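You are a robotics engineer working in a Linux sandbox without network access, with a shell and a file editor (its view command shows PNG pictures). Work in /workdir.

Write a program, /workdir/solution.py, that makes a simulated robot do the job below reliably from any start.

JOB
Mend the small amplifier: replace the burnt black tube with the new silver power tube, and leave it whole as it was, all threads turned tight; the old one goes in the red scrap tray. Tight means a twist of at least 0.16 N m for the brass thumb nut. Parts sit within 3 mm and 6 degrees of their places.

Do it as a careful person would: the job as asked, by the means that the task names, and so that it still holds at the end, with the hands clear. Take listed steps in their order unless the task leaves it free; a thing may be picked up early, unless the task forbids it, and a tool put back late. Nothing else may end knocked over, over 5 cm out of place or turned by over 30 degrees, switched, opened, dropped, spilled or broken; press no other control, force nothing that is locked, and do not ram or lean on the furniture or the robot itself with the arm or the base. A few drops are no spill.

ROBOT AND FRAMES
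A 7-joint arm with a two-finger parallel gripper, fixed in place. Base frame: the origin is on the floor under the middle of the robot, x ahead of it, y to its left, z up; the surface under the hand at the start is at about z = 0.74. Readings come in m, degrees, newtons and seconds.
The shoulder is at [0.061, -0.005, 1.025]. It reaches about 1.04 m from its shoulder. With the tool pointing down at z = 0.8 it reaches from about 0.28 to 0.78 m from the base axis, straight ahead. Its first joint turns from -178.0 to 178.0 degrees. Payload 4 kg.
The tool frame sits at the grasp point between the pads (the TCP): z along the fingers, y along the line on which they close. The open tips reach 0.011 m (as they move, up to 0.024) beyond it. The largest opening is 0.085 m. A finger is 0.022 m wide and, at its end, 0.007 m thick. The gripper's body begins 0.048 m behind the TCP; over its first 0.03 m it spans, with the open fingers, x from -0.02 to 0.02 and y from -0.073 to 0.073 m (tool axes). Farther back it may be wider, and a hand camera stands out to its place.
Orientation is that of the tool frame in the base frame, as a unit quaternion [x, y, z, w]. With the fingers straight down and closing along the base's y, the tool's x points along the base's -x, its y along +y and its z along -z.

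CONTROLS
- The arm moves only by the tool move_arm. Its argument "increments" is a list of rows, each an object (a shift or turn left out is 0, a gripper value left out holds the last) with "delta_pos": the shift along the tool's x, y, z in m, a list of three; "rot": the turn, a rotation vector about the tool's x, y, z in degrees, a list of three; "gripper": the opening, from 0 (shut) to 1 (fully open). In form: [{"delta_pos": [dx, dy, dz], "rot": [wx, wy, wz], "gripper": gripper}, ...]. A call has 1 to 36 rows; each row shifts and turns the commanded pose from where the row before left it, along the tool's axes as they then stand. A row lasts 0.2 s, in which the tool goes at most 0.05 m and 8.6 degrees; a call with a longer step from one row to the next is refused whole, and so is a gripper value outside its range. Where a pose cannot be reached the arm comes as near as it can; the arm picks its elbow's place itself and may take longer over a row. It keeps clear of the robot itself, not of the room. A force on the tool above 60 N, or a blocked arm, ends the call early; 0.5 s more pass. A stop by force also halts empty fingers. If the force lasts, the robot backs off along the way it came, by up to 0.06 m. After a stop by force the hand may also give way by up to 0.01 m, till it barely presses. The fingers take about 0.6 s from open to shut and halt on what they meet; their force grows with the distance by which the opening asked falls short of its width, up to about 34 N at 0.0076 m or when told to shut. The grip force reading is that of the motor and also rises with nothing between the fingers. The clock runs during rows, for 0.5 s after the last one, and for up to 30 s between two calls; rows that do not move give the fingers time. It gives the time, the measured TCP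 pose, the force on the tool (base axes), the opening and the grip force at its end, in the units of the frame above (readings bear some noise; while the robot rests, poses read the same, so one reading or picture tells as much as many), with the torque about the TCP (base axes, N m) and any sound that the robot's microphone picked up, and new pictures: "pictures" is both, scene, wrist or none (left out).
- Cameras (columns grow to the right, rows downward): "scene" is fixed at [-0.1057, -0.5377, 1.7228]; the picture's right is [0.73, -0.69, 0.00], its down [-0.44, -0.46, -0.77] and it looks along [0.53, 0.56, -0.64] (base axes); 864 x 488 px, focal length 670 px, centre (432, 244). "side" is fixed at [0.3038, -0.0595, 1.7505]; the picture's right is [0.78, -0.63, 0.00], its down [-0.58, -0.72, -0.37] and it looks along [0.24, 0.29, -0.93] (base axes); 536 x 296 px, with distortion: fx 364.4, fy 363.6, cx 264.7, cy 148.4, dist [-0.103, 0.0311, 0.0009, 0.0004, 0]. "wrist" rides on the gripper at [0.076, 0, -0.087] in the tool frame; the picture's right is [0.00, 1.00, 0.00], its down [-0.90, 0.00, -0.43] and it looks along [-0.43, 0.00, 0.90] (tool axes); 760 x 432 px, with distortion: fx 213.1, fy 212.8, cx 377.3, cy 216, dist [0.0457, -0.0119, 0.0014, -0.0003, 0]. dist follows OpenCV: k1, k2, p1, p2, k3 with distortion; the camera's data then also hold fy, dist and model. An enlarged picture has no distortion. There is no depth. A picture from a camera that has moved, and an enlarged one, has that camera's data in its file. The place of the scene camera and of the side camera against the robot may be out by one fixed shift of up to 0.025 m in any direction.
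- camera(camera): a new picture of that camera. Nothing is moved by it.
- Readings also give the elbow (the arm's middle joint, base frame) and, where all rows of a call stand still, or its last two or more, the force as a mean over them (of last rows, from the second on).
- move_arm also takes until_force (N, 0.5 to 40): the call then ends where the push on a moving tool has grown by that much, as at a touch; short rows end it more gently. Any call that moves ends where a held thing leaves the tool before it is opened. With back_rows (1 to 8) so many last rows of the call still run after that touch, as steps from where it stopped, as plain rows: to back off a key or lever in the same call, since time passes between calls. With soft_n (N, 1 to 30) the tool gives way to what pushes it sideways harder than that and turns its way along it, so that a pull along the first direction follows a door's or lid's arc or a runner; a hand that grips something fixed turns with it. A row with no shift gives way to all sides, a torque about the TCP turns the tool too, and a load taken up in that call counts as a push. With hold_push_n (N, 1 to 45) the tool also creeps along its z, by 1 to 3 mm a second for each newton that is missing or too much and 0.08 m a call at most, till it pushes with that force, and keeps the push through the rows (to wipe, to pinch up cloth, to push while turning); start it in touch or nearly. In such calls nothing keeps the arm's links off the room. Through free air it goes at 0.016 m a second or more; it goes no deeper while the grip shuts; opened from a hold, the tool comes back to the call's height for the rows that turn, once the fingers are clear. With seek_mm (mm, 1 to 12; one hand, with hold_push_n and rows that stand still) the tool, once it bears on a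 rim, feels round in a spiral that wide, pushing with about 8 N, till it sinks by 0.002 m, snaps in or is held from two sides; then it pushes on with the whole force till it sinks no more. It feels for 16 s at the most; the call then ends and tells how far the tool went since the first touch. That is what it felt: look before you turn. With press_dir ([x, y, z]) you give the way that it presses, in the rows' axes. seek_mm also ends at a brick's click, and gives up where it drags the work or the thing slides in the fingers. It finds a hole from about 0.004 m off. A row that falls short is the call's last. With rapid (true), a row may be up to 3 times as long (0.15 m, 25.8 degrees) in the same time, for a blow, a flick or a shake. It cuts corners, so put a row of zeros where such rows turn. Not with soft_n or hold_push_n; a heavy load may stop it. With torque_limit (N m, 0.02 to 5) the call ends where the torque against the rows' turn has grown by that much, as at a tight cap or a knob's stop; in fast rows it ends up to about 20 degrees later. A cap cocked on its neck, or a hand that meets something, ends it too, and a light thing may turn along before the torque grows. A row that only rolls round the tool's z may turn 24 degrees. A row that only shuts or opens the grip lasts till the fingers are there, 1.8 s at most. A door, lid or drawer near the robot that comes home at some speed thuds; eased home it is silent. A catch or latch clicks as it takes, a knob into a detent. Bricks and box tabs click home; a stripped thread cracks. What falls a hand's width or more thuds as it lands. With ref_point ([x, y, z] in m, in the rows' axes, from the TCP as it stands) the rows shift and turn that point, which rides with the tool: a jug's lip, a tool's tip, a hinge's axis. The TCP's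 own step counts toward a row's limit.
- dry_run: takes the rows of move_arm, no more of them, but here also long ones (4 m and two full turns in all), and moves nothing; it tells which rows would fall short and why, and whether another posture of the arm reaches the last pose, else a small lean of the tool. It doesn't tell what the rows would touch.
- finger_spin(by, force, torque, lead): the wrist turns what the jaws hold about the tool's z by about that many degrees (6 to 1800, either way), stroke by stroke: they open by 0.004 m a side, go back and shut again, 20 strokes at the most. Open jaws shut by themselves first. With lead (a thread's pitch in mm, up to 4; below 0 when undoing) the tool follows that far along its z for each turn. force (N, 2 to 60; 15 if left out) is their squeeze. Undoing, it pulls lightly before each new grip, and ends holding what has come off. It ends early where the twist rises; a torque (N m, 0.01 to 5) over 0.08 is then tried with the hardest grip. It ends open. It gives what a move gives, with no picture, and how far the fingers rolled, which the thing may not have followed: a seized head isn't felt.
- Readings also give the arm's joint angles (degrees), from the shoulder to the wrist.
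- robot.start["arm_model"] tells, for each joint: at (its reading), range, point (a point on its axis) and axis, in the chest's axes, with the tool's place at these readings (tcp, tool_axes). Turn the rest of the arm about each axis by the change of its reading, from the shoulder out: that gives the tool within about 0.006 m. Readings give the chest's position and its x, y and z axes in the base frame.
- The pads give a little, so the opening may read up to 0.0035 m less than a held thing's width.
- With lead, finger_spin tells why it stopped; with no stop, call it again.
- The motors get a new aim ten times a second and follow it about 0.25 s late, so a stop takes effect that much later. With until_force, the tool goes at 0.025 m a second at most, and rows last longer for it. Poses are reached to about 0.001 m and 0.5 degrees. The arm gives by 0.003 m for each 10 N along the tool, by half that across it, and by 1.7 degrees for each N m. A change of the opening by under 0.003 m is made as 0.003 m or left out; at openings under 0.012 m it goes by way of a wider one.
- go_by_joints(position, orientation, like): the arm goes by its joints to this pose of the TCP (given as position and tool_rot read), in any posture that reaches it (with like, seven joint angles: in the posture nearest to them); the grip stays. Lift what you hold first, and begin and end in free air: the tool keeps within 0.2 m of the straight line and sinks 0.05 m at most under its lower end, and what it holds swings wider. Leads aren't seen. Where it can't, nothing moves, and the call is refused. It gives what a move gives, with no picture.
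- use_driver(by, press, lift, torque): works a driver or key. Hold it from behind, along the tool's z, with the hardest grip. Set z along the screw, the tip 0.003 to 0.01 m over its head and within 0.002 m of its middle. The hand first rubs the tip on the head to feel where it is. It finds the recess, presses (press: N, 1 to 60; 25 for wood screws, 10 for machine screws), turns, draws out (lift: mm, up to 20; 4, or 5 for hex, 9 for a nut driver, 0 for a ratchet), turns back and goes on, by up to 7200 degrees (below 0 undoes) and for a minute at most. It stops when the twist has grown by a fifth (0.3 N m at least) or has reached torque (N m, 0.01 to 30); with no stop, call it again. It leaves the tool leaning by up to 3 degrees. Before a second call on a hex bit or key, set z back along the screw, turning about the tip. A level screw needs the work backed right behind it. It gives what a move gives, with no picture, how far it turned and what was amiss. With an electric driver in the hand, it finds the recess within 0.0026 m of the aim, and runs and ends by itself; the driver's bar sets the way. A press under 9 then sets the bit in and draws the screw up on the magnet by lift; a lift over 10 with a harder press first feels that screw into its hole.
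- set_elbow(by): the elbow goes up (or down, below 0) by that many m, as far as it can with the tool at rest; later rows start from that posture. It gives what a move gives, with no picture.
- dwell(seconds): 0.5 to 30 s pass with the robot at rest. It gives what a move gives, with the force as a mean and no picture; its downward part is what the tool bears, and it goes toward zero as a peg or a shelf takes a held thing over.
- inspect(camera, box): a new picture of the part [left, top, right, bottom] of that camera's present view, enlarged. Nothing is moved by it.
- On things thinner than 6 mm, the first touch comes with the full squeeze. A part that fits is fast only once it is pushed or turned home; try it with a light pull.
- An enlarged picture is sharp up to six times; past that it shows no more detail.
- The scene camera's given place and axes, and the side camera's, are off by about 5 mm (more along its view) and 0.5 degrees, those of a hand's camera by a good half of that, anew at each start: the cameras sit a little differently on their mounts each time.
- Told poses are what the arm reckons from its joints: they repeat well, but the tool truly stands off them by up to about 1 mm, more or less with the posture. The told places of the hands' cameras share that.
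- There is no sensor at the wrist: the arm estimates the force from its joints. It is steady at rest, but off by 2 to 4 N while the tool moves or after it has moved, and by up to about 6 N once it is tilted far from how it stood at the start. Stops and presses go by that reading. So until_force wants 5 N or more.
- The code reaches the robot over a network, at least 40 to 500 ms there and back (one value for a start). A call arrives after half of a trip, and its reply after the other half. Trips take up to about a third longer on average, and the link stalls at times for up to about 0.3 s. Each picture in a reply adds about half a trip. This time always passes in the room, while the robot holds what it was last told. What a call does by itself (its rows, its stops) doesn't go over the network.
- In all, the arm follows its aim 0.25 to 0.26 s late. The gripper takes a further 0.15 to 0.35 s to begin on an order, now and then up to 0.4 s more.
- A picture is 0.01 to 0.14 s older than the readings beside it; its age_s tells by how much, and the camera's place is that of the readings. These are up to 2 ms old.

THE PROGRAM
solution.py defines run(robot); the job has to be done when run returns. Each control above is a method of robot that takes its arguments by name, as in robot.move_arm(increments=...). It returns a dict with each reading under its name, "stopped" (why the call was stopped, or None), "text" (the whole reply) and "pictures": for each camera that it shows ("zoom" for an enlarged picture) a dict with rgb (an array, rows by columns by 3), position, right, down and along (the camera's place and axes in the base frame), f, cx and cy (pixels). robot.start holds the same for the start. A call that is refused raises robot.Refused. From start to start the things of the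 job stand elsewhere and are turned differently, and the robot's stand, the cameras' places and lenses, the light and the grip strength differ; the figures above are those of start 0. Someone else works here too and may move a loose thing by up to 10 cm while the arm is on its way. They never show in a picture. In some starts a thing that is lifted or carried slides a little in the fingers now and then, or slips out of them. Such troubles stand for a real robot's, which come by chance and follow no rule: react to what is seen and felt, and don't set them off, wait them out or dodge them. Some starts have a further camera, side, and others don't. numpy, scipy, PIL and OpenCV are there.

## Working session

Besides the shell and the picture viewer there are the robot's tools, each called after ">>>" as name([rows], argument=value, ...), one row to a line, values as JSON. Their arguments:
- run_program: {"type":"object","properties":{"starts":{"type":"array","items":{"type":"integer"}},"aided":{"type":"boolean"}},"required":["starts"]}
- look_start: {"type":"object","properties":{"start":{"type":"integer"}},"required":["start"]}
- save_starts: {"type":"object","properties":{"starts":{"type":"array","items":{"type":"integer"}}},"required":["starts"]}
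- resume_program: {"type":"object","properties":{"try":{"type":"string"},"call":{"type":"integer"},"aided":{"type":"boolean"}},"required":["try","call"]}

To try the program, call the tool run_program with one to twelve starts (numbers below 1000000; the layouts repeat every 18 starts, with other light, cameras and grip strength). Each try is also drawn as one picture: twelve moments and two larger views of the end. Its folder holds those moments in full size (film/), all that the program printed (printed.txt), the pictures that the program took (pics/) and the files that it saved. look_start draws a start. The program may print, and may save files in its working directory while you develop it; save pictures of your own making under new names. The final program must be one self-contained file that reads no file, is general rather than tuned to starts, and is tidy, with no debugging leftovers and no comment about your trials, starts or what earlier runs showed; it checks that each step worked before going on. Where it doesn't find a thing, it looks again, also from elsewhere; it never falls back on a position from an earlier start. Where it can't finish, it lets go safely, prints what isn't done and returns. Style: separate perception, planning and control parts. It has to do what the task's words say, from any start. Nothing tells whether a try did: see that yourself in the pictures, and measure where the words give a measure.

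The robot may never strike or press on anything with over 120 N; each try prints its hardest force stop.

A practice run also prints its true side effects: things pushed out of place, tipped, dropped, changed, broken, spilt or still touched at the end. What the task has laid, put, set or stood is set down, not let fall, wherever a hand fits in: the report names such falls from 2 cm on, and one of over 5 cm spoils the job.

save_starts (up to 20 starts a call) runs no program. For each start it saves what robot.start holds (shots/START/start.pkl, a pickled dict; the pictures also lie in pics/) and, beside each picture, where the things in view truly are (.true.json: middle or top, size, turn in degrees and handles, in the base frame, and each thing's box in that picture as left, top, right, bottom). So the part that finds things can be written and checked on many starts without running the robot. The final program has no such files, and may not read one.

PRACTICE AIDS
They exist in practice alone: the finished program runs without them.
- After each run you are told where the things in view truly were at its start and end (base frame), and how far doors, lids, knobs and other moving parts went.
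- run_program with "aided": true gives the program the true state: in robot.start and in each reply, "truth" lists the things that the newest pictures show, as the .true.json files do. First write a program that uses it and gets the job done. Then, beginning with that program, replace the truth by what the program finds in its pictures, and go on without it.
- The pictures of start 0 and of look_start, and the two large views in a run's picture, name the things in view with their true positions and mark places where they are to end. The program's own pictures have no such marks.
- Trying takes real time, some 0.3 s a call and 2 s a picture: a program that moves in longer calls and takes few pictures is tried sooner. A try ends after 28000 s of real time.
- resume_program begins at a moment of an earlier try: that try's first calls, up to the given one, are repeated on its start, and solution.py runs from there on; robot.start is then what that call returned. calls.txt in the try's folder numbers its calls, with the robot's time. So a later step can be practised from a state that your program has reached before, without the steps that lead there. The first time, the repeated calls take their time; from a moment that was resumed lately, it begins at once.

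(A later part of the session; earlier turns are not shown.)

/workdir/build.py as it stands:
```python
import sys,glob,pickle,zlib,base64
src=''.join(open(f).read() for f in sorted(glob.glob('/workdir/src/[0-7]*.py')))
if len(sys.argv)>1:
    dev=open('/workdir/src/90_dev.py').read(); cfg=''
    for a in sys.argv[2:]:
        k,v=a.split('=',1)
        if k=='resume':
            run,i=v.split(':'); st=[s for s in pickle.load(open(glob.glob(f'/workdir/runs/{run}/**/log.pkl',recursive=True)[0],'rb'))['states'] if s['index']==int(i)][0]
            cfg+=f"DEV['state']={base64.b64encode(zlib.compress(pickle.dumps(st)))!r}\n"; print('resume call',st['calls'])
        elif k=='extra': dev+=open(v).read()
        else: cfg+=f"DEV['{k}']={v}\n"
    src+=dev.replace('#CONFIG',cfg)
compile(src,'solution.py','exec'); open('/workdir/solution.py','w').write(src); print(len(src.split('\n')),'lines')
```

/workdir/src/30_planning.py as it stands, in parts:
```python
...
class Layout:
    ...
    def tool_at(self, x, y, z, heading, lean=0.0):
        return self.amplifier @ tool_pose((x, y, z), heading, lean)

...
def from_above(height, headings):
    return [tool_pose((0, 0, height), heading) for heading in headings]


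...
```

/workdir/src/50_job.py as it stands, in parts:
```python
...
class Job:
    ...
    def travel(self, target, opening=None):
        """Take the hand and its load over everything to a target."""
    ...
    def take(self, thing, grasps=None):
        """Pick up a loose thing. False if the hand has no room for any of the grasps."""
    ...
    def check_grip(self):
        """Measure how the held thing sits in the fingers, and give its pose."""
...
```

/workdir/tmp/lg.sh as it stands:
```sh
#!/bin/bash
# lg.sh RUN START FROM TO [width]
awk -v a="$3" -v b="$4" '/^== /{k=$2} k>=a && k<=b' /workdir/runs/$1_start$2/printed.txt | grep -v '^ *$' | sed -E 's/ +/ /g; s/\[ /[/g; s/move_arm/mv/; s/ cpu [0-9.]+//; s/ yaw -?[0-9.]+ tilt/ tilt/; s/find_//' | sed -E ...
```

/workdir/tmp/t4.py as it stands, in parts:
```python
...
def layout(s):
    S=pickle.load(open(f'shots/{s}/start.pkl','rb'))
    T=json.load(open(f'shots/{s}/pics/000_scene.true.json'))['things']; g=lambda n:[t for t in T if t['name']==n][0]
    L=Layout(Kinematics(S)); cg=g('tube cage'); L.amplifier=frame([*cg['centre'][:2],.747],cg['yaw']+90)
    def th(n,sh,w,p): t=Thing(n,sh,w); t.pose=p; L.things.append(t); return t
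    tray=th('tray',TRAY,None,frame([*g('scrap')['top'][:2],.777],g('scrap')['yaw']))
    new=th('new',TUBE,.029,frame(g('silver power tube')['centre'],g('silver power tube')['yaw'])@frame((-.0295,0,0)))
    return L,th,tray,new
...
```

```bash
cd /workdir && for r in "010 6" "010 9" "011 7"; do echo "#### $r"; bash tmp/lg.sh $r 9 9 | sed -E 's/ Tz=[-0-9.]+ j=\[[^]]*\]//' | tail -22; done; echo; echo "### 5 rest"; bash tmp/lg.sh 011 5 9 9 | sed -E 's/ Tz=[-0-9.]+ j=\[[^]]*\]//' | sed -n '60,200p' | grep -v ' mv 1 t' | head -50
```

```text
#### 010 6
 [131] mv 2 {18} t=368 p=[-159. -183.8 39.5] h=79.2 l=34.6 w=28.7 F=[1.4 0.6 1.2] 
 <132> in_fingers tube s=1.17 [-167.3 -227.6 26.3] yaw 78.8 el 1.4 moved [0.6 0. -0.4 0. -1.4 -0.4] TRUE d=[2.2 0.3 1.2] tilt 91
 [133] mv 20 t=374 p=[-1.2 -38.3 220. ] h=90.0 l=-54.0 w=28.7 F=[1.7 0. 2. ] 
 [134] set_elbow 0 {'by': 0.3} t=376 p=[-1.1 -38. 220. ] h=90.1 l=-53.9 w=28.7 F=[-0.2 -0.9 -0.1] 
 <135> near socket s=0.22 [0.8 -27.3 64. ] yaw -0.5 el 0.0 moved [0.8 -1.3 -0. 0. 0. 0. ]
 <136> in_fingers tube s=0.88 [-0. -25.1 173.9] yaw 146.2 el 89.4 moved [-1.2 -0.6 -0.9 0. 0.2 0.4] TRUE d=[1.1 -0.6 -0.5] tilt 3
 [137] mv 1 t=378 p=[-0.4 -39.4 219.3] h=90.0 l=-54.3 w=28.7 F=[1.2 0. 0.5] 
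 [138] mv 10 {8} t=380 p=[-0.5 -38.9 170.2] h=90.1 l=-54.2 w=28.7 F=[0.9 -0.5 0.3] 
 <139> near socket s=0.22 [0.8 -28.4 64. ] yaw -0.5 el 0.0 moved [0.8 -2.3 -0. 0. 0. 0. ]
 <140> in_fingers tube s=0.72 [0.9 -25.7 124.2] yaw -79.5 el 89.6 moved [0.1 -0.7 -0. 0. -0.4 -0.1] TRUE d=[1.3 -0.6 -0.2] tilt 2
 [141] mv 1 t=382 p=[-1.1 -39.9 169.8] h=90.1 l=-54.2 w=28.7 F=[2.3 -0.3 0.1] 
 [142] mv 8 {8} t=385 p=[-1.3 -39. 129.3] h=90.0 l=-54.3 w=28.7 F=[2. -0.8 0.8] 
 <143> in_fingers tube s=0.62 [-0.7 -25.3 84. ] yaw -95.4 el 89.3 moved [0.7 0.8 -0.4 0. -0.2 0.1] TRUE d=[0.7 -0.4 -0.4] tilt 2
 [144] mv 1 t=386 p=[-0.5 -39.3 127.6] h=90.1 l=-53.5 w=28.7 F=[2.5 -0.1 0. ] 
 [145] mv 1 t=387 p=[-0.3 -39. 126. ] h=90.1 l=-53.5 w=28.7 F=[2.4 0. 0.9] 
 [146] mv 1 t=388 p=[-0.4 -39. 124.7] h=90.1 l=-53.5 w=28.7 F=[2. 0.8 1.5] 
 [147] mv 6 {6} t=390 p=[-0.8 -38.9 119.8] h=90.1 l=-53.6 w=28.7 F=[1.1 -0.9 0.8] 
 <148> in_fingers tube s=0.56 [-0.3 -25.3 73.7] yaw 117.7 el 89.9 moved [-0.7 0.2 -0.5 0. 0.1 -0.1] TRUE d=[1. 0.1 -0.7] tilt 3
 [149] mv 22 {27} t=396 p=[-0.2 -39.2 109.3] h=89.8 l=-54.2 w=28.7 F=[0.5 -0.5 22.6] HEARD snap
 <150> in_fingers tube s=0.64 [0.2 -23.4 63.2] yaw -88.3 el 85.9 moved [-0.1 -0.1 -1.7 0. -3.6 0.1] TRUE d=[0.6 -0.2 -0.2] tilt 2
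 [151] mv 1 t=398 p=[-0.2 -39.2 109.3] h=89.8 l=-54.2 w=28.7 F=[0.8 -0.5 20.9] 
 [152] mv 1 t=399 p=[-0.1 -39.5 109.2] h=89.9 l=-54.2 w=38.3 F=[1.2 0.5 0.7] 
#### 010 9
 <163> near socket s=0.26 [-0.4 -28.3 63.9] yaw -0.0 el 0.0 moved [-0.4 -2.3 -0.1 0. 0. 0. ]
 <164> in_fingers tube s=0.77 [0.3 -24.6 124.5] yaw -67.9 el 89.3 moved [0.3 -0.4 -0.2 -0. -0.4 -0.2] TRUE d=[-0.4 -2.7 0.3] tilt 5
 [165] mv 1 t=472 p=[0. -36.5 170.8] h=89.8 l=-51.4 w=29.2 F=[2. -0.7 3.9] 
 [166] mv 8 {8} t=474 p=[0.4 -37.3 129.9] h=89.8 l=-51.4 w=29.2 F=[2. -2.6 3.8] 
 <167> in_fingers tube s=0.72 [0.3 -26.1 84. ] yaw -126.1 el 89.1 moved [-0.3 -0. -0.4 0. -0.5 0.3] TRUE d=[-0.9 -2.3 -0.1] tilt 5
 [168] mv 1 t=476 p=[0.4 -35.7 127.7] h=90.2 l=-50.9 w=29.2 F=[1.5 -2.9 3.6] 
 [169] mv 1 t=477 p=[1.2 -36.8 127.3] h=90.1 l=-50.5 w=29.2 F=[1.5 -3.2 3.6] 
 [170] mv 1 t=478 p=[0.5 -37. 124.7] h=90.1 l=-50.5 w=29.2 F=[1.8 -2.6 3.8] 
 [171] mv 1 t=479 p=[0.3 -36.8 123.8] h=90.0 l=-50.4 w=29.2 F=[1.8 -2.9 3. ] 
 [172] mv 1 t=480 p=[1.2 -36.4 127.8] h=90.2 l=-50.7 w=29.2 F=[0.8 -2.1 1.9] 
 [173] mv 1 t=481 p=[0. -37. 126.9] h=89.6 l=-50.8 w=29.2 F=[2.3 -1.5 1.8] 
 [174] mv 1 t=482 p=[1.1 -36.4 124.3] h=90.1 l=-50.8 w=29.2 F=[1.8 -1. 1.7] 
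 [175] mv 1 t=483 p=[0.4 -36.9 123.7] h=90.0 l=-50.5 w=29.2 F=[2. -0.2 1.8] 
 [176] mv 1 t=484 p=[0.5 -36.3 128.7] h=90.1 l=-50.7 w=29.2 F=[0.8 -1.1 1.9] 
 [177] mv 1 t=484 p=[0.3 -36.4 125.5] h=90.1 l=-50.7 w=29.2 F=[0.6 -1.9 2.6] 
 [178] mv 1 t=485 p=[0.4 -36.5 126. ] h=90.0 l=-50.7 w=29.2 F=[0.6 -1.9 2.7] 
 [179] mv 6 {6} t=487 p=[0.6 -36.1 119.7] h=90.1 l=-50.7 w=29.2 F=[0.8 -1.7 2.9] 
 <180> in_fingers tube s=0.66 [-0.4 -25.3 73.6] yaw -73.9 el 89.5 moved [-0.1 0.4 -0.2 0. -0.5 -0.2] TRUE d=[-1.2 -2.3 0.4] tilt 6
 [181] mv 22 {27} t=494 p=[0.6 -37.4 109.6] h=90.1 l=-51.7 w=29.2 F=[-4.2 -2.1 23.1] HEARD snap
 <182> in_fingers tube s=0.55 [-0.4 -25.3 63.7] yaw -91.7 el 88.1 moved [0.1 0.1 -0.4 0. -0.4 0.1] TRUE d=[-1.3 -2. 0.6] tilt 4
 [183] mv 1 t=496 p=[0.7 -37.4 109.6] h=89.9 l=-51.7 w=29.2 F=[-4. -1.9 21.5] 
 [184] mv 1 t=498 p=[0.6 -37.4 109.6] h=89.9 l=-51.6 w=37.4 F=[1.7 -2.1 3.6] 
#### 011 7
 [197] mv 1 t=412 p=[-142.8 -124.3 61.2] h=-135.4 l=35.2 w=46.4 F=[1.3 0.5 1.2] 
 [198] mv 7 {9} t=414 p=[-142.2 -123.5 29.9] h=-135.3 l=35.3 w=46.4 F=[1. 0.5 0.7] 
 [199] mv 1 t=415 p=[-142.4 -123.7 28.8] h=-135.4 l=35.2 w=46.4 F=[1.3 0.5 1.3] 
 [200] mv 1 t=417 p=[-142.2 -123.8 28.6] h=-134.8 l=35.2 w=29.2 F=[1.2 0.5 1.5] 
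 [201] mv 2 {18} t=418 p=[-142.2 -123.9 39. ] h=-134.8 l=35.2 w=29.2 F=[2.1 0.5 -0.5] 
 <202> in_fingers tube s=1.17 [-110.8 -91. 26.2] yaw -134.7 el 0.0 moved [-0.2 -0.8 0. 0. -0. 0.2] TRUE d=[0.8 0.1 -0.4] tilt 92
 [203] mv 31 t=426 p=[-1.1 -38.5 219.5] h=89.9 l=-54.6 w=29.2 F=[2.7 0.6 0.2] 
 <204> in_fingers tube s=0.82 [-2.2 -25.8 174.2] yaw 136.6 el 89.7 moved [0.2 1.7 0. 0. 0. 0.1] TRUE d=[-0. 0.5 -0.9] tilt 2
 [205] mv 1 t=428 p=[1.8 -38.2 219.4] h=90.0 l=-54.4 w=29.2 F=[2.3 -0.9 0.2] 
 [206] mv 10 {8} t=431 p=[1.9 -38.1 169.4] h=90.0 l=-54.4 w=29.2 F=[3.3 0.7 -0.7] 
 <207> in_fingers tube s=0.78 [0.6 -25.7 123.6] yaw 87.6 el 89.6 moved [-0.4 0.2 -0. -0. -0. -0.2] TRUE d=[-0.2 0.8 -0.5] tilt 2
 [208] mv 1 t=433 p=[0.5 -39.1 169.4] h=90.0 l=-55.2 w=29.2 F=[2.9 0.9 0.6] 
 [209] mv 8 {8} t=435 p=[0.6 -38.9 129.1] h=89.9 l=-55.3 w=29.2 F=[2.1 2.6 1.1] 
 <210> in_fingers tube s=0.90 [-0.4 -25.7 83.9] yaw -79.7 el 89.5 moved [0.4 -0.4 0. 0. -0. -0. ] TRUE d=[-0.1 0.2 -0.2] tilt 1
 [211] mv 1 t=437 p=[0.8 -38.8 127.5] h=90.0 l=-54.7 w=29.2 F=[1.3 1.4 1.1] 
 [212] mv 1 t=438 p=[0.8 -38.9 126.1] h=90.0 l=-54.7 w=29.2 F=[1.8 1.6 1.8] 
 [213] mv 1 t=439 p=[1. -38.8 123.9] h=90.1 l=-54.7 w=29.2 F=[1.8 0.8 1.2] 
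 [214] mv 6 {6} t=440 p=[0.8 -38.6 119.3] h=90.0 l=-54.7 w=29.2 F=[1.6 0.8 0.5] 
 <215> in_fingers tube s=0.79 [-0. -25.9 73.5] yaw 23.4 el 89.7 moved [-0.5 -0.3 0. -0. 0. -0. ] TRUE d=[0.3 0.4 -0.6] tilt 2
 [216] mv 22 {27} t=446 p=[-0.3 -38.8 108.9] h=90.3 l=-55.4 w=29.2 F=[-6. 1.4 21.2] HEARD snap
 <217> in_fingers tube s=0.71 [-1.1 -25.6 63.9] yaw -105.4 el 89.4 moved [0.6 0.1 0. 0. -0. 0.1] TRUE d=[-0. 0.4 -0.2] tilt 0
 [218] mv 1 t=449 p=[0.1 -38.8 108.4] h=90.3 l=-55.4 w=37.6 F=[2.7 0.9 0.6] 

### 5 rest
 [233] mv 22 {27} t=532 p=[-0.5 -36.5 119.5] h=90.2 l=-50.7 w=29.3 F=[0.4 0.3 1.3] STOP16
 <234> in_fingers tube s=0.93 [0.3 -24.6 74.2] yaw -16.5 el 89.7 moved [0.1 -0.2 0. -0. -0. -0.2] TRUE d=[0.4 0.7 -1. ] tilt 6
fit the silver tube: the silver tube did not go home
 [235] dwell 0 t=535 p=[-0.4 -36.7 119.5] h=90.1 l=-50.6 w=29.3 F=[0.5 0.1 1. ] 
 [236] mv 7 t=538 p=[-0.7 -38. 218.3] h=90.1 l=-50.6 w=29.3 F=[-0.2 -1.7 0.9] 
 <237> in_fingers tube s=0.92 [-0.3 -26.1 173.5] yaw 13.9 el 89.8 moved [0.5 0.4 -0. 0. 0. 0.1] TRUE d=[1.2 0.6 -0.8] tilt 6
 [239] mv 10 {8} t=544 p=[-0.2 -37.6 168.6] h=89.5 l=-50.5 w=29.3 F=[0. -0.5 -0.7] 
 <240> in_fingers tube s=0.89 [0.5 -25.9 123.5] yaw 142.1 el 89.7 moved [-0.2 0. 0. -0. 0. 0. ] TRUE d=[0.4 0.9 -0.7] tilt 6
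 [242] mv 8 {8} t=549 p=[-0.6 -37.8 129. ] h=90.1 l=-50.8 w=29.3 F=[0.3 -1. -0.2] 
 <243> in_fingers tube s=0.87 [-0. -25.8 83.7] yaw -33.9 el 89.8 moved [-0.3 -0.2 0. 0. 0. -0. ] TRUE d=[0.8 0.1 -1.5] tilt 6
 [247] mv 6 {6} t=555 p=[-0.7 -38. 119.9] h=90.2 l=-50.5 w=29.3 F=[0.6 -0.7 2.3] 
 <248> in_fingers tube s=1.01 [0.4 -26.2 74.3] yaw 164.3 el 89.4 moved [-0.3 -0.2 0. -0. 0. 0.3] TRUE d=[0.1 0.5 -1. ] tilt 6
 [249] mv 22 {27} t=561 p=[-0.2 -37.8 119.7] h=90.4 l=-50.9 w=29.3 F=[-0.3 -0.2 0.7] STOP17
 <250> in_fingers tube s=1.02 [0.1 -25.7 74.2] yaw -130.2 el 89.7 moved [0.1 0.7 -0. 0. 0. -0.3] TRUE d=[0.7 1.5 -1. ] tilt 6
fit the silver tube: the silver tube did not go home
 [251] dwell 0 t=565 p=[-0.7 -38.2 119.8] h=90.4 l=-51.0 w=29.3 F=[-0.3 -0.4 0.9] 
 [252] mv 7 t=567 p=[-0.4 -36.9 218.9] h=89.6 l=-50.7 w=29.3 F=[0.2 -0.1 -0.2] 
 <253> in_fingers tube s=0.94 [0.5 -24.9 173.5] yaw -166.3 el 89.7 moved [0.1 -0.4 0. -0. 0. 0. ] TRUE d=[0.3 0.3 -0.7] tilt 6
 [255] mv 10 {8} t=572 p=[-0.3 -38.2 168.2] h=90.0 l=-50.7 w=29.3 F=[1. 0.4 -0.8] 
 <256> in_fingers tube s=0.95 [0.1 -26.3 123.4] yaw -0.6 el 89.6 moved [0.6 -0.1 0. 0. 0. -0. ] TRUE d=[0.3 0.4 -0.8] tilt 6
 [258] mv 8 {8} t=578 p=[-0.7 -37.7 128.8] h=90.2 l=-50.3 w=29.3 F=[1.1 -1. 0.4] 
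 <259> in_fingers tube s=0.89 [-0.2 -26.1 83.9] yaw 125.9 el 89.6 moved [-0.1 0.2 0. -0. -0. 0.2] TRUE d=[-0.3 0.8 -1.4] tilt 7
 [267] mv 6 {6} t=588 p=[0. -37.4 119.7] h=89.9 l=-50.7 w=29.3 F=[1.9 0.3 3. ] 
 <268> in_fingers tube s=0.76 [0.7 -25.5 74.1] yaw -42.1 el 90.0 moved [-0.7 -0.2 0. -0. 0. -0.1] TRUE d=[0.7 1.1 -1.1] tilt 6
 [269] mv 22 {27} t=594 p=[0.2 -37.7 119.6] h=90.4 l=-51.2 w=29.3 F=[2.6 -0.2 0.5] STOP17
 <270> in_fingers tube s=0.98 [0.7 -25.4 74.2] yaw -120.2 el 89.4 moved [0.1 0.1 -0. 0. 0. 0.2] TRUE d=[0.5 1. -1. ] tilt 6
fit the silver tube: the silver tube did not go home
 [271] dwell 0 t=598 p=[0.2 -38. 119.7] h=90.3 l=-50.7 w=29.3 F=[2.7 -0.8 -0.2] 
 [272] mv 7 t=600 p=[-1. -36.8 218.9] h=89.6 l=-50.6 w=29.3 F=[0.7 1.6 -0.5] 
 <273> in_fingers tube s=0.95 [-0.2 -24.9 173.7] yaw 22.3 el 89.9 moved [0.3 -0.3 0. 0. -0. -0.2] TRUE d=[0.6 1.1 -1.6] tilt 6
 [275] mv 10 {8} t=605 p=[-0.7 -38.1 168.3] h=90.2 l=-50.6 w=29.3 F=[1. -1.2 -1.7] 
 <276> in_fingers tube s=0.99 [-0.2 -26.2 123.4] yaw 163.6 el 89.8 moved [0.4 0.1 -0. 0. 0. 0.4] TRUE d=[0.4 1.2 -0.8] tilt 6
 [278] mv 8 {8} t=610 p=[-0.2 -37.4 129.1] h=89.7 l=-50.6 w=29.3 F=[0.5 -1.8 -0.6] 
 <279> in_fingers tube s=0.87 [0.4 -25.6 83.6] yaw 58.1 el 89.9 moved [-0.6 0.1 -0. -0. 0. -0.3] TRUE d=[0.4 1.2 -1.6] tilt 6
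 [284] mv 6 {6} t=618 p=[-0.4 -37.7 119.5] h=90.0 l=-50.8 w=29.3 F=[2.5 -3. 4.8] 
 <285> in_fingers tube s=0.93 [0.2 -25.7 74.2] yaw -104.9 el 89.9 moved [0.1 -0.1 0. 0. -0. 0. ] TRUE d=[0.2 0.9 -1. ] tilt 6
 [286] mv 22 {27} t=624 p=[0. -37.9 119.5] h=90.3 l=-51.2 w=29.3 F=[2.6 -1.8 2.3] STOP17
 <287> in_fingers tube s=0.96 [0.7 -25.6 74.3] yaw -124.2 el 89.4 moved [-0. -0.1 0. -0. -0. 0.2] TRUE d=[0.6 0.9 -1. ] tilt 6
fit the silver tube: the silver tube did not go home
 [288] dwell 0 t=627 p=[-0.8 -37.4 119.5] h=90.3 l=-50.8 w=29.3 F=[2. -1.6 1.4] 
SUMMARY ['9:the silver tube did not go home', '9:the silver tube did not go home', '9:the silver tube did not go home', '9:the silver tube did not go home', 'GAVE UP'] ['moved power tube@134'] t 627.4 calls 288 burnt -1
```

```bash
cd /workdir && ls runs/011_start5 runs/011_start5/film; cat shots/0/pics/000_wrist.true.json 2>/dev/null | head -c 2500; ls shots | head -50
```

```text
runs/011_start5:
calls.txt
film
film.png
log.pkl
pics
printed.txt
solution.py

runs/011_start5/film:
00_0s.png
01_31s.png
02_60s.png
03_88s.png
04_111s.png
05_152s.png
06_200s.png
07_254s.png
08_321s.png
09_423s.png
10_524s.png
11_628s.png
{"time_s": 0.0, "things": [{"name": "tube cage", "centre": [0.583, 0.225, 0.843], "size": [0.148, 0.048, 0.092], "yaw": -90.0, "tilt": 0, "foot_top_z": [0.797, 0.889], "box": [348, 235, 430, 282]}, {"name": "silver power tube", "centre": [0.455, -0.023, 0.763], "size": [0.032, 0.032, 0.083], "yaw": 160.0, "tilt": 92, "foot_top_z": [0.745, 0.78], "box": [259, 166, 280, 203]}, {"name": "brass thumb nut", "centre": [0.583, 0.283, 0.895], "size": [0.024, 0.024, 0.012], "yaw": -90.0, "tilt": 0, "foot_top_z": [0.889, 0.901], "box": [414, 268, 428, 281]}, {"name": "brass thumb nut", "centre": [0.583, 0.167, 0.895],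 "size": [0.024, 0.024, 0.012], "yaw": -90.0, "tilt": 0, "foot_top_z": [0.889, 0.901], "box": [350, 268, 364, 281]}, {"name": "scrap", "top": [0.443, 0.16, 0.751], "size": [0.104, 0.069], "yaw": 135.0}, {"name": "red scrap tray", "centre": [0.443, 0.16, 0.762], "size": [0.11, 0.075, 0.03], "yaw": 135.0, "tilt": 0, "foot_top_z": [0.747, 0.777], "box": [325, 148, 386, 210]}, {"name": "amplifier chassis", "centre": [0.605, 0.225, 0.823], "size": [0.23, 0.165, 0.153], "yaw": -90.0, "tilt": 0, "foot_top_z": [0.747, 0.9], "box": [334, 214, 440, 293]}, {"name": "blue job board", "centre": [0.573, 0.215, 0.75], "size": [0.54, 0.34, 0.021], "yaw": -90.0, "tilt": 0, "foot_top_z": [0.74, 0.761], "box": [253, 158, 512, 284]}]}0
1
10
11
12
13
14
15
16
17
2
3
4
5
6
7
8
9
```

```bash
cd /workdir && for s in 1 4 29 30 26 32 31 28 2 3 5 7; do echo "#### $s"; grep -n -E "^== |left the tool|HEARD thud|!!SLIDE" runs/011_start$s/printed.txt | sed -E 's/ +/ /g; s/ Tz=[-0-9.]+ j=\[[^]]*\]//' | grep -v -E "SLIDE.*\[ ?-?[0-9.]+ +-?[0-9.]+ +-?[2-9][0-9]\.[0-9]*\] now|TEXT" | awk '/== /{h=$0; next} {if(h!=""){print h; h=""} print}' | cut -c1-200; done
```

```text
#### 1
171:== 6 take off the keeper bar (after call 140)
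181: [150] move_arm 14 t=359 p=[-68.3 5.6 183.8] h=-90.2 l=-0.3 w=0.0 F=[ 5.4 0.8 -0.8] STOP stopped in row 6: the held thing left the tool; the commanded pose is now the measured one HEARD thud
183:take off the keeper bar: the arm was stopped: stopped in row 6: the held thing left the tool; the commanded pose is now the measured one
196: [163] move_arm 27 t=385 p=[-118.4 6.8 89.4] h=178.6 l=0.1 w=0.0 F=[2.4 0.4 1.4] STOP stopped in row 13: the held thing left the tool; the commanded pose is now the measured one 
198:take off the keeper bar: the arm was stopped: stopped in row 13: the held thing left the tool; the commanded pose is now the measured one
247:SUMMARY ['6:the arm was stopped: stopped in row 6: the held thing left the tool; t', '6:the arm was stopped: stopped in row 13: the held thing left the tool; ', '6:the hand has no room around the 
#### 4
46:== 3 take off the left nut (after call 19)
94: [67] move_arm 14 t=180 p=[ 10.1 149.6 45.4] h=-89.7 l=0.1 w=0.0 F=[0.2 0.3 0.1] STOP stopped in row 14: the held thing left the tool; the commanded pose is now the measured one 
96:take off the left nut: the arm was stopped: stopped in row 14: the held thing left the tool; the commanded pose is now the measured one
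394:== 12 tighten the right nut (after call 354)
404: !!SLIDE brass thumb nut [ 0.8 60.1 -10.1] now [-0.4 0.2 18.3] tilt 2 yaw -113.0
456:== 13 tighten the left nut (after call 413)
467: [424] move_arm 14 t=888 p=[ 9.1 151.3 128.6] h=-90.0 l=-0.3 w=0.0 F=[ 0.5 1.2 -0.3] STOP stopped in row 5: the held thing left the tool; the commanded pose is now the measured one 
469:tighten the left nut: the arm was stopped: stopped in row 5: the held thing left the tool; the commanded pose is now the measured one
522:SUMMARY ['3:the arm was stopped: stopped in row 14: the held thing left the tool; ', '13:the arm was stopped: stopped in row 5: the held thing left the tool; t', '13:the hand has no room around th
#### 29
172:== 6 take off the keeper bar (after call 141)
182: [151] move_arm 14 t=394 p=[-46.9 3.4 192.3] h=-90.0 l=-0.3 w=5.3 F=[1.2 1. 0.9] STOP stopped in row 5: the held thing left the tool; the commanded pose is now the measured one HEARD thud
184:take off the keeper bar: the arm was stopped: stopped in row 5: the held thing left the tool; the commanded pose is now the measured one
281:SUMMARY ['6:the arm was stopped: stopped in row 5: the held thing left the tool; t', '6:the fingers did not close on the keeper bar', '6:the keeper bar does not stay in one place', '6:the keeper b
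#### 30
100:== 4 take off the right nut (after call 72)
154: [125] move_arm 20 t=301 p=[-51.8 149.5 93. ] h=-90.2 l=-2.4 w=0.0 F=[ 0.4 -2.6 -0.5] STOP stopped in row 3: the held thing left the tool; the commanded pose is now the measured one 
156:take off the right nut: the arm was stopped: stopped in row 3: the held thing left the tool; the commanded pose is now the measured one
168: !!SLIDE brass thumb nut [ 0.9 -60. -10.2] now [-1. -1.6 20.4] tilt 1 yaw -75.0
170: !!SLIDE brass thumb nut [-0.9 60. 10.2] now [-1.8 58.4 30.6] tilt 0 yaw -94.0
171: !!SLIDE brass thumb nut [ 0.9 -60. -10.2] now [-1. -1.6 20.4] tilt 1 yaw -75.0
235:== 9 fit the silver tube (after call 194)
246: !!SLIDE silver power tube [-1. -2.8 -0.2] now [-3.6 -1.5 13.2] tilt 91 yaw -4.0
264: !!SLIDE silver power tube [-0.7 2.2 -1.1] now [ 3.8 1.3 19.4] tilt 2 yaw -106.0
374:SUMMARY ['4:the right nut did not come to rest in its place', '4:the arm was stopped: stopped in row 3: the held thing left the tool; t', '9:the silver tube did not go home', '9:the silver tube di
#### 26
100:== 4 take off the right nut (after call 72)
150: !!SLIDE brass thumb nut [-0.8 0.2 6.7] now [-0.6 -0. 24.9] tilt 1 yaw -52.0
#### 32
214:== 9 fit the silver tube (after call 179)
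227: !!SLIDE silver power tube [-2.3 -0.9 -2.3] now [ 4.1 -0. 16.4] tilt 2 yaw -130.0
#### 31
#### 28
#### 2
#### 3
#### 5
#### 7
310:== 12 tighten the right nut (after call 272)
319: !!SLIDE brass thumb nut [ 1.6 61. -10.1] now [ 0.5 1.2 20.6] tilt 0 yaw -52.0
```

```bash
cd /workdir && f() { sed -n "$2,$3p" runs/011_start$1/printed.txt | sed -E 's/ +/ /g; s/ Tz=[-0-9.]+ j=\[[^]]*\]//; s/ cpu.*//; s/move_arm/mv/' | cut -c1-210; echo; }; f 1 172 200; f 4 88 110;  f 4 457 470; f 29 173 184; f 30 143 157; f 26 144 156
```

```text
 [141] mv 18 t=345 p=[ -0.1 -0.4 192.3] h=-90.1 l=0.3 w=50.4 F=[ 1.8 0.8 -1.5] 
 <142> find_near keeper bar s=1.18 [ -0.7 0.3 136. ] yaw -90.1 el 0.0 moved [-0.3 -0.7 0. 0. 0. -0.1] TRUE d=[-0.2 1.4 0.2] yaw -45.0 tilt 0
 [143] mv 1 t=346 p=[ -0.9 0.3 187.5] h=-90.1 l=-0.3 w=50.4 F=[ 2.1 2.6 -2.7] 
 [144] mv 1 t=347 p=[ -0.7 0.3 185.4] h=-90.1 l=-0.4 w=50.4 F=[ 2.6 2.4 -1.9] 
 [145] mv 7 {'until_force': 9} t=349 p=[ -0.7 0.3 152.6] h=-90.2 l=-0.3 w=50.4 F=[ 3. 1.7 -2.2] 
 [146] mv 1 t=350 p=[ -0.5 0.4 152.9] h=-90.1 l=-0.3 w=50.4 F=[ 3. 1.7 -2.2] 
 [147] mv 1 t=352 p=[ -0.5 0.5 153. ] h=-90.1 l=-0.0 w=33.3 F=[ 3. 1.4 -1.2] 
 [148] mv 6 {'until_force': 18} t=354 p=[ -0.5 0.9 182.1] h=-90.1 l=-0.0 w=33.3 F=[ 3.5 0.8 -0.3] 
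 <149> find_in_fingers keeper bar s=1.32 [ -0.9 -0.2 165.2] yaw -90.0 el -0.3 moved [ 1.1 -0.5 0. 0. -0. 0. ] TRUE d=[-0.4 0.9 0.4] yaw -45.0 tilt 1
 [150] mv 14 t=359 p=[-68.3 5.6 183.8] h=-90.2 l=-0.3 w=0.0 F=[ 5.4 0.8 -0.8] STOP stopped in row 6: the held thing left the tool; the commanded pose is now the measured one HEARD thud
 TEXT stopped in row 6: the held thing left the tool; the commanded pose is now the measured one
take off the keeper bar: the arm was stopped: stopped in row 6: the held thing left the tool; the commanded pose is now the measured one
 [151] dwell 0 t=360 p=[-68.3 5.6 183.8] h=-90.2 l=-0.2 w=0.0 F=[ 5.4 0.7 -1. ] 
 [152] mv 16 t=365 p=[-40.2 -10. 309.9] h=179.9 l=0.0 w=85.1 F=[2.2 0.1 0.4] 
 <153> find_around keeper bar s=1.45 [-108.1 4. 8. ] yaw 111.7 el 0.0 TRUE d=[0.6 0.4 0.2] yaw -23.0 tilt 180
 [154] mv 17 t=372 p=[-107.8 3.8 64.4] h=112.0 l=0.0 w=44.5 F=[ 3.6 0.9 -0.2] 
 <155> find_near keeper bar s=1.45 [-108.9 3.9 8. ] yaw 111.7 el 0.0 moved [ 0.2 0.8 0. 0. 0. -0. ] TRUE d=[-0.2 0.2 0.2] yaw -23.0 tilt 180
 [156] mv 1 t=373 p=[-108.7 3.8 59.5] h=111.6 l=0.0 w=44.0 F=[ 3. -0.1 -0.7] 
 [157] mv 1 t=374 p=[-108.7 3.6 57.6] h=111.6 l=0.0 w=44.0 F=[ 3.5 1.1 -1.3] 
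 [158] mv 7 {'until_force': 9} t=376 p=[-109.3 4.2 24.9] h=111.6 l=0.0 w=44.0 F=[3.4 0.7 0.3] 
 [159] mv 1 t=377 p=[-109.1 4.1 25.4] h=111.6 l=0.0 w=44.0 F=[3.4 0.6 0.2] 
 [160] mv 1 t=378 p=[-108.9 4.1 25.4] h=111.6 l=0.0 w=33.6 F=[3.3 0.6 0.4] 
 [161] mv 2 {'until_force': 18} t=379 p=[-108.7 3.9 35.2] h=111.6 l=-0.0 w=33.6 F=[3.3 1.4 0.9] 
 <162> find_in_fingers keeper bar s=1.45 [-109.2 3.9 17.8] yaw 111.5 el 0.0 moved [ 0.5 0.5 0. 0. 0. -0.1] TRUE d=[0.2 1. 0. ] yaw -23.0 tilt 180
 [163] mv 27 t=385 p=[-118.4 6.8 89.4] h=178.6 l=0.1 w=0.0 F=[2.4 0.4 1.4] STOP stopped in row 13: the held thing left the tool; the commanded pose is now the measured one 
 TEXT stopped in row 13: the held thing left the tool; the commanded pose is now the measured one
take off the keeper bar: the arm was stopped: stopped in row 13: the held thing left the tool; the commanded pose is now the measured one
 [164] dwell 0 t=387 p=[-118.4 6.7 89.5] h=178.4 l=0.0 w=0.0 F=[2.6 1. 1.3] 
 [165] mv 13 t=391 p=[-40.3 -9.5 309.9] h=-180.0 l=0.3 w=85.1 F=[ 2.9 -0.3 0.2] 

 [61] mv 10 t=163 p=[ -0.3 57.7 174.2] h=77.9 l=0.1 w=33.6 F=[ 1.5 1. -1. ] 
 [62] mv 1 t=164 p=[ -0.4 57.7 174.2] h=78.1 l=0.0 w=33.6 F=[ 1.6 1.4 -0.9] 
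 [63] mv 11 t=170 p=[ 0.4 58.1 175.2] h=-61.8 l=-0.1 w=23.5 F=[-0.1 1.9 -1. ] 
 [64] mv 8 {'until_force': 7} t=173 p=[ 0.3 58.7 183.4] h=-61.9 l=-0.1 w=23.5 F=[ 0.2 1.5 -1.8] 
 <65> find_in_fingers nut s=1.23 [ -0.6 58.3 168.9] yaw -61.9 el 0.1 moved [-0.1 -0.9 0. -0. 0. 0. ] TRUE d=[-0.3 -0.6 -1. ] yaw -96.0 tilt 0
 [66] set_elbow 0 {'by': 0.3} t=176 p=[ 0.3 58.2 183.6] h=-61.8 l=0.1 w=23.5 F=[-0.8 1.1 -0.7] 
 [67] mv 14 t=180 p=[ 10.1 149.6 45.4] h=-89.7 l=0.1 w=0.0 F=[0.2 0.3 0.1] STOP stopped in row 14: the held thing left the tool; the commanded pose is now the measured one 
 TEXT stopped in row 14: the held thing left the tool; the commanded pose is now the measured one
take off the left nut: the arm was stopped: stopped in row 14: the held thing left the tool; the commanded pose is now the measured one
 [68] dwell 0 t=181 p=[ 10.1 149.6 45.5] h=-89.7 l=0.1 w=0.0 F=[0.2 0.3 0.2] 
 [69] mv 19 t=187 p=[-40.1 -10.6 309.7] h=-180.0 l=0.0 w=85.1 F=[ 0.3 -0.4 -0.1] 
 <70> find_around nut s=1.44 [ 9.2 149.3 12. ] yaw 45.2 el 0.0 TRUE d=[ 0.6 -0.8 -1.9] yaw -120.0 tilt 0
 [71] mv 19 t=193 p=[ 9.2 149. 65.2] h=-89.9 l=-0.3 w=39.5 F=[-0.7 1.1 -0.9] 
 <72> find_near nut s=0.84 [ 8. 149.2 12. ] yaw 45.2 el 0.0 moved [-0.9 0.8 0. 0. 0. 0. ] TRUE d=[-0.6 -0.9 -1.9] yaw -120.0 tilt 0
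 [73] mv 1 t=194 p=[ 7.8 150.1 60.8] h=-89.9 l=-0.2 w=39.5 F=[-0.5 0.3 -0.4] 
 [74] mv 1 t=195 p=[ 8.2 148.3 59.2] h=-89.9 l=0.3 w=39.5 F=[-1.1 -0.1 -0.2] 
 [75] mv 7 {'until_force': 9} t=197 p=[ 8.1 148.9 26.4] h=-89.9 l=0.3 w=39.5 F=[-0.3 1.6 0.6] 
 [76] mv 1 t=198 p=[ 8. 148.9 26.9] h=-89.9 l=0.3 w=39.5 F=[-0.3 1.6 0.5] 
 [77] mv 1 t=200 p=[ 8. 148.9 26.8] h=-89.9 l=0.3 w=23.2 F=[-0.2 1.3 0.6] 
 [78] mv 2 {'until_force': 18} t=201 p=[ 7.9 148.6 36.5] h=-89.9 l=0.3 w=23.2 F=[-0.1 2.2 -0.4] 
 <79> find_in_fingers nut s=1.33 [ 7.4 148.8 21.6] yaw -89.9 el -0.0 moved [ 0.1 -0.5 0. -0. -0. -0. ] TRUE d=[ 0.2 -1.3 -2.3] yaw -120.0 tilt 2
 <80> find_in_fingers nut s=1.34 [ 7.3 149. 21.6] yaw -89.9 el -0.0 moved [-0.1 -0.1 0. -0. -0. 0. ] TRUE d=[ 0.1 -1.2 -2.3] yaw -120.0 tilt 2
 [81] mv 3 t=203 p=[ 10.5 150.6 46.7] h=-89.9 l=0.2 w=23.2 F=[-0.1 1.6 -1.4] 

 [414] mv 27 t=874 p=[ 11.3 150.3 66. ] h=-90.1 l=-0.3 w=40.0 F=[ 0.1 0.1 -0.2] 
 [415] set_elbow 0 {'by': 0.3} t=876 p=[ 11.1 151.2 66.4] h=-90.1 l=-0.3 w=40.0 F=[0. 0.7 0.3] 
 <416> find_near nut s=0.84 [ 9.8 151.7 12. ] yaw -89.8 el 0.0 moved [-0.8 0.1 0. 0. 0. 0. ] TRUE d=[-0.6 -1.4 -1.9] yaw -120.0 tilt 0
 [417] mv 1 t=878 p=[ 9.6 151.9 60.3] h=-89.5 l=0.3 w=40.0 F=[0. 0.2 0.2] 
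 [418] mv 1 t=879 p=[ 9.6 151.7 58.6] h=-89.5 l=0.3 w=40.0 F=[0. 0.1 0.4] 
 [419] mv 7 {'until_force': 9} t=881 p=[ 10.2 151.2 26.3] h=-89.5 l=0.3 w=40.0 F=[ 0.8 1. -0.4] 
 [420] mv 1 t=882 p=[ 10.3 151.4 26.8] h=-90.0 l=-0.3 w=40.0 F=[ 1.2 1.1 -0.3] 
 [421] mv 1 t=883 p=[ 10.1 151.4 26.3] h=-90.0 l=-0.3 w=23.2 F=[ 1.3 1.6 -0.3] 
 [422] mv 2 {'until_force': 18} t=885 p=[ 9.1 151.1 34.5] h=-90.0 l=-0.2 w=23.2 F=[ 1.4 -0.2 -0.4] 
 <423> find_in_fingers nut s=1.25 [ 8.4 150.3 19.7] yaw -90.0 el -0.0 moved [ 1.1 -0.8 0. 0. -0. 0. ] TRUE d=[-0.7 -2.8 -3.2] yaw -120.0 tilt 0
 [424] mv 14 t=888 p=[ 9.1 151.3 128.6] h=-90.0 l=-0.3 w=0.0 F=[ 0.5 1.2 -0.3] STOP stopped in row 5: the held thing left the tool; the commanded pose is now the measured one 
 TEXT stopped in row 5: the held thing left the tool; the commanded pose is now the measured one
tighten the left nut: the arm was stopped: stopped in row 5: the held thing left the tool; the commanded pose is now the measured one
 [425] dwell 0 t=889 p=[ 9.2 151.2 128.6] h=-90.0 l=-0.3 w=0.0 F=[ 0.8 1.3 -0.3] 

 [142] mv 18 t=378 p=[ 0.9 -0.7 190.7] h=-89.8 l=0.3 w=50.4 F=[ 1.4 -1.1 0.5] 
 <143> find_near keeper bar s=1.15 [ 0.5 -0.1 136. ] yaw -90.1 el 0.0 moved [ 0.1 0.5 0. 0. 0. -0.1] TRUE d=[ 0.1 0. -0. ] yaw -135.0 tilt 0
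 [144] mv 1 t=380 p=[ 0. -0.2 187.5] h=-90.3 l=0.3 w=50.4 F=[3. 0. 0.9] 
 [145] mv 1 t=382 p=[ 0.1 0.1 185.5] h=-90.3 l=0.3 w=50.4 F=[2.1 1.1 1.3] 
 [146] mv 7 {'until_force': 9} t=384 p=[ 0.3 -0.4 152.8] h=-90.3 l=0.0 w=50.4 F=[-0.1 -0.4 1.1] 
 [147] mv 1 t=385 p=[ 0.3 -0.4 153.1] h=-90.3 l=0.0 w=50.4 F=[-0.2 -0.2 1.1] 
 [148] mv 1 t=387 p=[ 0.3 0.1 153.3] h=-90.0 l=-0.3 w=33.2 F=[ 0.9 -0.2 -0.5] 
 [149] mv 6 {'until_force': 18} t=389 p=[ 0.4 -0.2 182.3] h=-90.0 l=-0.2 w=33.2 F=[ 1.3 1.8 -1.2] 
 <150> find_in_fingers keeper bar s=1.32 [ 1.3 0.1 165.2] yaw -90.0 el 0.2 moved [-0.1 0.9 0. 0. 0. 0. ] TRUE d=[0.8 0.2 0.2] yaw -135.0 tilt 0
 [151] mv 14 t=394 p=[-46.9 3.4 192.3] h=-90.0 l=-0.3 w=5.3 F=[1.2 1. 0.9] STOP stopped in row 5: the held thing left the tool; the commanded pose is now the measured one HEARD thud
 TEXT stopped in row 5: the held thing left the tool; the commanded pose is now the measured one
take off the keeper bar: the arm was stopped: stopped in row 5: the held thing left the tool; the commanded pose is now the measured one

 [115] mv 1 t=281 p=[ 0.3 -57. 173.4] h=60.5 l=0.0 w=33.1 F=[ 0.8 -0.8 3.4] 
 [116] mv 11 t=285 p=[ 0. -59.2 176. ] h=-79.2 l=-0.1 w=23.9 F=[-1.2 -2.1 2.5] 
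 [117] mv 8 {'until_force': 7} t=287 p=[ 0.2 -57.2 182.1] h=-79.3 l=0.2 w=23.9 F=[ 1.7 -1.1 0. ] 
 <118> find_in_fingers nut s=1.34 [ 1.4 -55.7 167.9] yaw -79.3 el -2.7 moved [-1.2 1.5 0.3 0. 2.6 -0. ] TRUE d=[ 2.3 0.5 -0.2] yaw -53.0 tilt 1
 [119] set_elbow 0 {'by': 0.3} t=291 p=[ 0.3 -57.7 182.7] h=-79.3 l=0.2 w=23.9 F=[ 1. -0.9 1.1] 
 [120] mv 22 t=296 p=[-51.7 149. 46.2] h=-89.7 l=-2.6 w=23.9 F=[ 0.5 -1.1 3.5] 
 <121> find_in_fingers nut s=1.04 [-50.5 150. 31.9] yaw -89.7 el 0.0 moved [-0.4 -0.1 0. -0. -0. -0. ] TRUE d=[2.3 1.3 0.9] yaw -63.0 tilt 2
 [122] mv 1 t=297 p=[-51.4 149. 42.8] h=-90.3 l=-2.6 w=23.9 F=[ 1.9 -1.6 2.6] 
 [123] mv 3 {'until_force': 8} t=298 p=[-50.4 149.7 36.5] h=-90.3 l=-2.3 w=0.0 F=[ 1.3 -0.2 5.1] STOP stopped in row 3: the force on the tool changed by as much as was asked; the commanded pose now lies on the 
take off the right nut: the right nut did not come to rest in its place
 [124] dwell 0 t=300 p=[-50.4 149.7 36.5] h=-90.3 l=-2.4 w=0.0 F=[ 1.4 -0.2 5.2] 
 [125] mv 20 t=301 p=[-51.8 149.5 93. ] h=-90.2 l=-2.4 w=0.0 F=[ 0.4 -2.6 -0.5] STOP stopped in row 3: the held thing left the tool; the commanded pose is now the measured one 
 TEXT stopped in row 3: the held thing left the tool; the commanded pose is now the measured one
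take off the right nut: the arm was stopped: stopped in row 3: the held thing left the tool; the commanded pose is now the measured one
 [126] dwell 0 t=303 p=[-51.8 149.5 93. ] h=-90.2 l=-2.5 w=0.0 F=[ 0.4 -2.3 -0.4] 

 [116] mv 1 t=273 p=[ 0.1 -58.6 173.3] h=51.0 l=0.0 w=33.2 F=[ 0.7 -0.2 0.1] 
 [117] mv 11 t=277 p=[ -0.1 -58.6 174.3] h=-89.1 l=0.2 w=23.6 F=[1. 2. 0.1] 
 [118] mv 8 {'until_force': 7} t=279 p=[ -0.4 -58.7 182.7] h=-89.4 l=0.1 w=23.6 F=[ 0.3 -1. -0.8] 
 <119> find_in_fingers nut s=1.36 [ -0. -60. 168.2] yaw -89.4 el -0.1 moved [ 1.3 0.4 0. 0. -0. 0. ] TRUE d=[ 0.6 -1.6 -2.3] yaw -54.0 tilt 0
 [120] set_elbow 0 {'by': 0.3} t=282 p=[ -0. -58.2 182.6] h=-89.4 l=0.1 w=23.6 F=[-0.2 -1.3 -1.1] 
 [121] mv 22 t=287 p=[-51.9 151. 46.4] h=-89.9 l=0.2 w=23.6 F=[-0.4 -1. 0.3] 
 !!SLIDE brass thumb nut [-0.8 0.2 6.7] now [-0.6 -0. 24.9] tilt 1 yaw -52.0
 <122> find_in_fingers nut s=1.07 [-51.1 147.9 22.9] yaw -89.9 el 3.0 moved [ 1.9 0.4 -9. -0.1 -3.1 -0. ] TRUE d=[ 0.8 -2.9 -4.6] yaw -52.0 tilt 1
 [123] mv 1 t=289 p=[-50.4 151.4 52.6] h=-89.9 l=2.9 w=23.6 F=[ 0.1 -0.1 -2.3] 
 [124] mv 3 {'until_force': 8} t=290 p=[-50.7 152. 40.5] h=-89.8 l=2.8 w=23.6 F=[-0.2 -1. 0.6] 
 [125] mv 7 {'until_force': 5.5} t=292 p=[-51.1 152.1 32.8] h=-89.8 l=2.8 w=23.6 F=[ 0.8 -0.4 -0.9] STOP stopped in row 7: the force on the tool changed by as much as was asked; the commanded pose now lies on t
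 [126] mv 1 t=293 p=[-51.1 152.2 32.8] h=-89.8 l=2.8 w=37.2 F=[ 0.9 -0.4 -1. ] 
== 5 take off the cage (after call 126)
```

```bash
cd /workdir && cat > tmp/x1.py <<'EOF'

def _deep(self):
    self.take(self.keeper, from_above(0.000, (0, 180)))
    self.travel(self.layout.tool_at(-0.12, 0.0, 0.06, -90)); self.check_grip()
    self.travel(self.layout.tool_at(-0.12, 0.0, 0.2, -90)); self.check_grip()
    self.travel(self.layout.tool_at(-0.12, -0.1, 0.06, -90)); self.check_grip()
Job.remove_keeper = _deep
EOF
python3 build.py dev stop_after=6 resume=011_start1:6 extra=tmp/x1.py; head -5 runs/011_start1/calls.txt
```

```text
resume call 140
1563 lines
1 6.6 s go_by_joints
2 6.8 s camera
3 8.1 s inspect
4 12.9 s move_arm
5 13.1 s inspect
```

>>> resume_program(try="011_start1", call=140, aided=true)

```text
start 1: the program ran to its end; ended at 369 s after 17 calls; force stops 0; side effects: am keeper is still touched; picture: runs/012_start1/film.png
truly, at the start (base frame, m): tube cage middle [0.571, 0.395, 0.843], turned -45.0 degrees; silver power tube middle [0.692, 0.183, 0.763], turned -141.0 degrees; brass thumb nut middle [0.53, 0.436, 0.895], turned -45.0 degrees; brass thumb nut middle [0.612, 0.354, 0.895], turned -45.0 degrees; scrap top [0.762, 0.288, 0.751], turned -45.0 degrees; fret wax bottle middle [0.288, 0.536, 0.766], turned -45.0 degrees
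truly, at the end (base frame, m): tube keeper bar middle [0.556, 0.238, 0.798], turned -45.0 degrees; tube cage middle [0.36, 0.424, 0.793], turned -45.0 degrees; silver power tube middle [0.552, 0.413, 0.84], turned -45.0 degrees; silver power tube middle [0.688, 0.187, 0.763], turned 134.0 degrees; brass thumb nut middle [0.472, 0.508, 0.753], turned -24.0 degrees; brass thumb nut middle [0.43, 0.467, 0.753], turned -12.0 degrees; burnt black tube middle [0.589, 0.376, 0.84], turned -45.0 degrees; scrap top [0.762, 0.288, 0.751], turned -45.0 degrees; blue job board middle [0.571, 0.38, 0.75], turned -45.0 degrees; amplifier chassis middle [0.587, 0.41, 0.823], turned -45.0 degrees; red scrap tray middle [0.762, 0.288, 0.762], turned -45.0 degrees; wooden care kit middle [0.847, 0.069, 0.755], turned -45.0 degrees; amplifier leaflet middle [0.769, 0.578, 0.873], turned -45.0 degrees; fret wax bottle middle [0.288, 0.536, 0.766], turned -45.0 degrees; fretboard oil bottle middle [0.342, 0.589, 0.78], turned -45.0 degrees; string cleaner bottle middle [0.391, 0.639, 0.782], turned -45.0 degrees
                                                                                                                                                                                                                                                                                                                                                                                                                                                                                                                                                                                                                                                                                                                                                                                                                                                                                                                                                                                                                                                                                                                                                                                                                                                                                                                                       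                                                                                                                                                                                                                                                                                                                                                                                                                                                                                                                                                                                                                                                                                                                                                                                                                                                                                                                                                                                                                                                                                                                                                                                           
SUMMARY [] ['slide keeper bar@153'] t 368.3 calls 157 burnt None
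```

```bash
cd /workdir && bash tmp/lg.sh 012 1 6 6 | sed -E 's/ Tz=[-0-9.]+ j=\[[^]]*\]//'
```

```text
== 6 take off the keeper bar (after call 142)
 [143] mv 19 t=347 p=[-0.4 -1. 175.1] h=-90.1 l=0.3 w=50.4 F=[1.7 2.5 -2.8] 
 <144> near keeper bar s=1.22 [-0.7 0.1 136. ] yaw -90.1 el 0.0 moved [-0.1 -0.7 0. 0. 0. -0.1] TRUE d=[-0.2 1.2 0.2] tilt 0
 [145] mv 1 t=348 p=[-0.5 1.1 170.8] h=-90.1 l=-0.4 w=50.4 F=[0.9 1. -0.1] 
 [146] mv 1 t=349 p=[-0.9 0.6 167.5] h=-90.1 l=-0.0 w=50.4 F=[2.1 2. -2.2] 
 [147] mv 7 {9} t=351 p=[-0.4 0.4 135.9] h=-90.1 l=0.1 w=50.4 F=[2.9 -0.1 0.8] 
 [148] mv 1 t=352 p=[-0.5 0.6 135.9] h=-90.1 l=0.1 w=50.4 F=[2.9 -0.1 0.8] 
 [149] mv 1 t=354 p=[-0.5 0.4 136.2] h=-90.1 l=-0.1 w=33.3 F=[1.9 1.4 -0.1] 
 [150] mv 6 {18} t=356 p=[-0.6 0.2 164.8] h=-90.1 l=-0.1 w=33.3 F=[3.9 0.4 -0.6] 
 <151> in_fingers keeper bar s=1.26 [-1.4 -0. 164.9] yaw -90.0 el 0.2 moved [-0.2 -0.8 0. 0. -0. 0. ] TRUE d=[-0.2 0.4 0.1] tilt 0
 [152] mv 13 t=360 p=[-120.4 0.9 60.2] h=-89.9 l=-0.2 w=33.3 F=[3.1 1. -0.2] 
 !!SLIDE tube keeper bar [-0.1 0.3 5.4] now [-0.7 -0.3 9.4] tilt 0 yaw -45.0
 <153> in_fingers keeper bar s=1.35 [-121.1 1.1 55.5] yaw -89.8 el 0.3 moved [-0.5 0.1 -4.8 0.1 -0. 0. ] TRUE d=[-0.4 1. 0.7] tilt 0
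 [154] mv 9 t=364 p=[-120.4 -0.8 200.3] h=-90.1 l=0.3 w=33.3 F=[3.5 0.2 1. ] 
 <155> in_fingers keeper bar s=1.34 [-120.9 -0.9 195.6] yaw -89.9 el -0.1 moved [0.4 0.2 0. 0. 0. 0.1] TRUE d=[-0.1 0.4 0.8] tilt 0
 [156] mv 12 t=368 p=[-120.5 -100.3 60. ] h=-90.1 l=-0.0 w=33.3 F=[5. 1.5 -0.5] 
 <157> in_fingers keeper bar s=1.35 [-121.3 -100.5 55.3] yaw -89.9 el 0.2 moved [0.2 -0.2 0. -0. -0. -0. ] TRUE d=[-0. 0.5 0.5] tilt 0
SUMMARY [] ['slide keeper bar@153'] t 368.3 calls 157 burnt None
```

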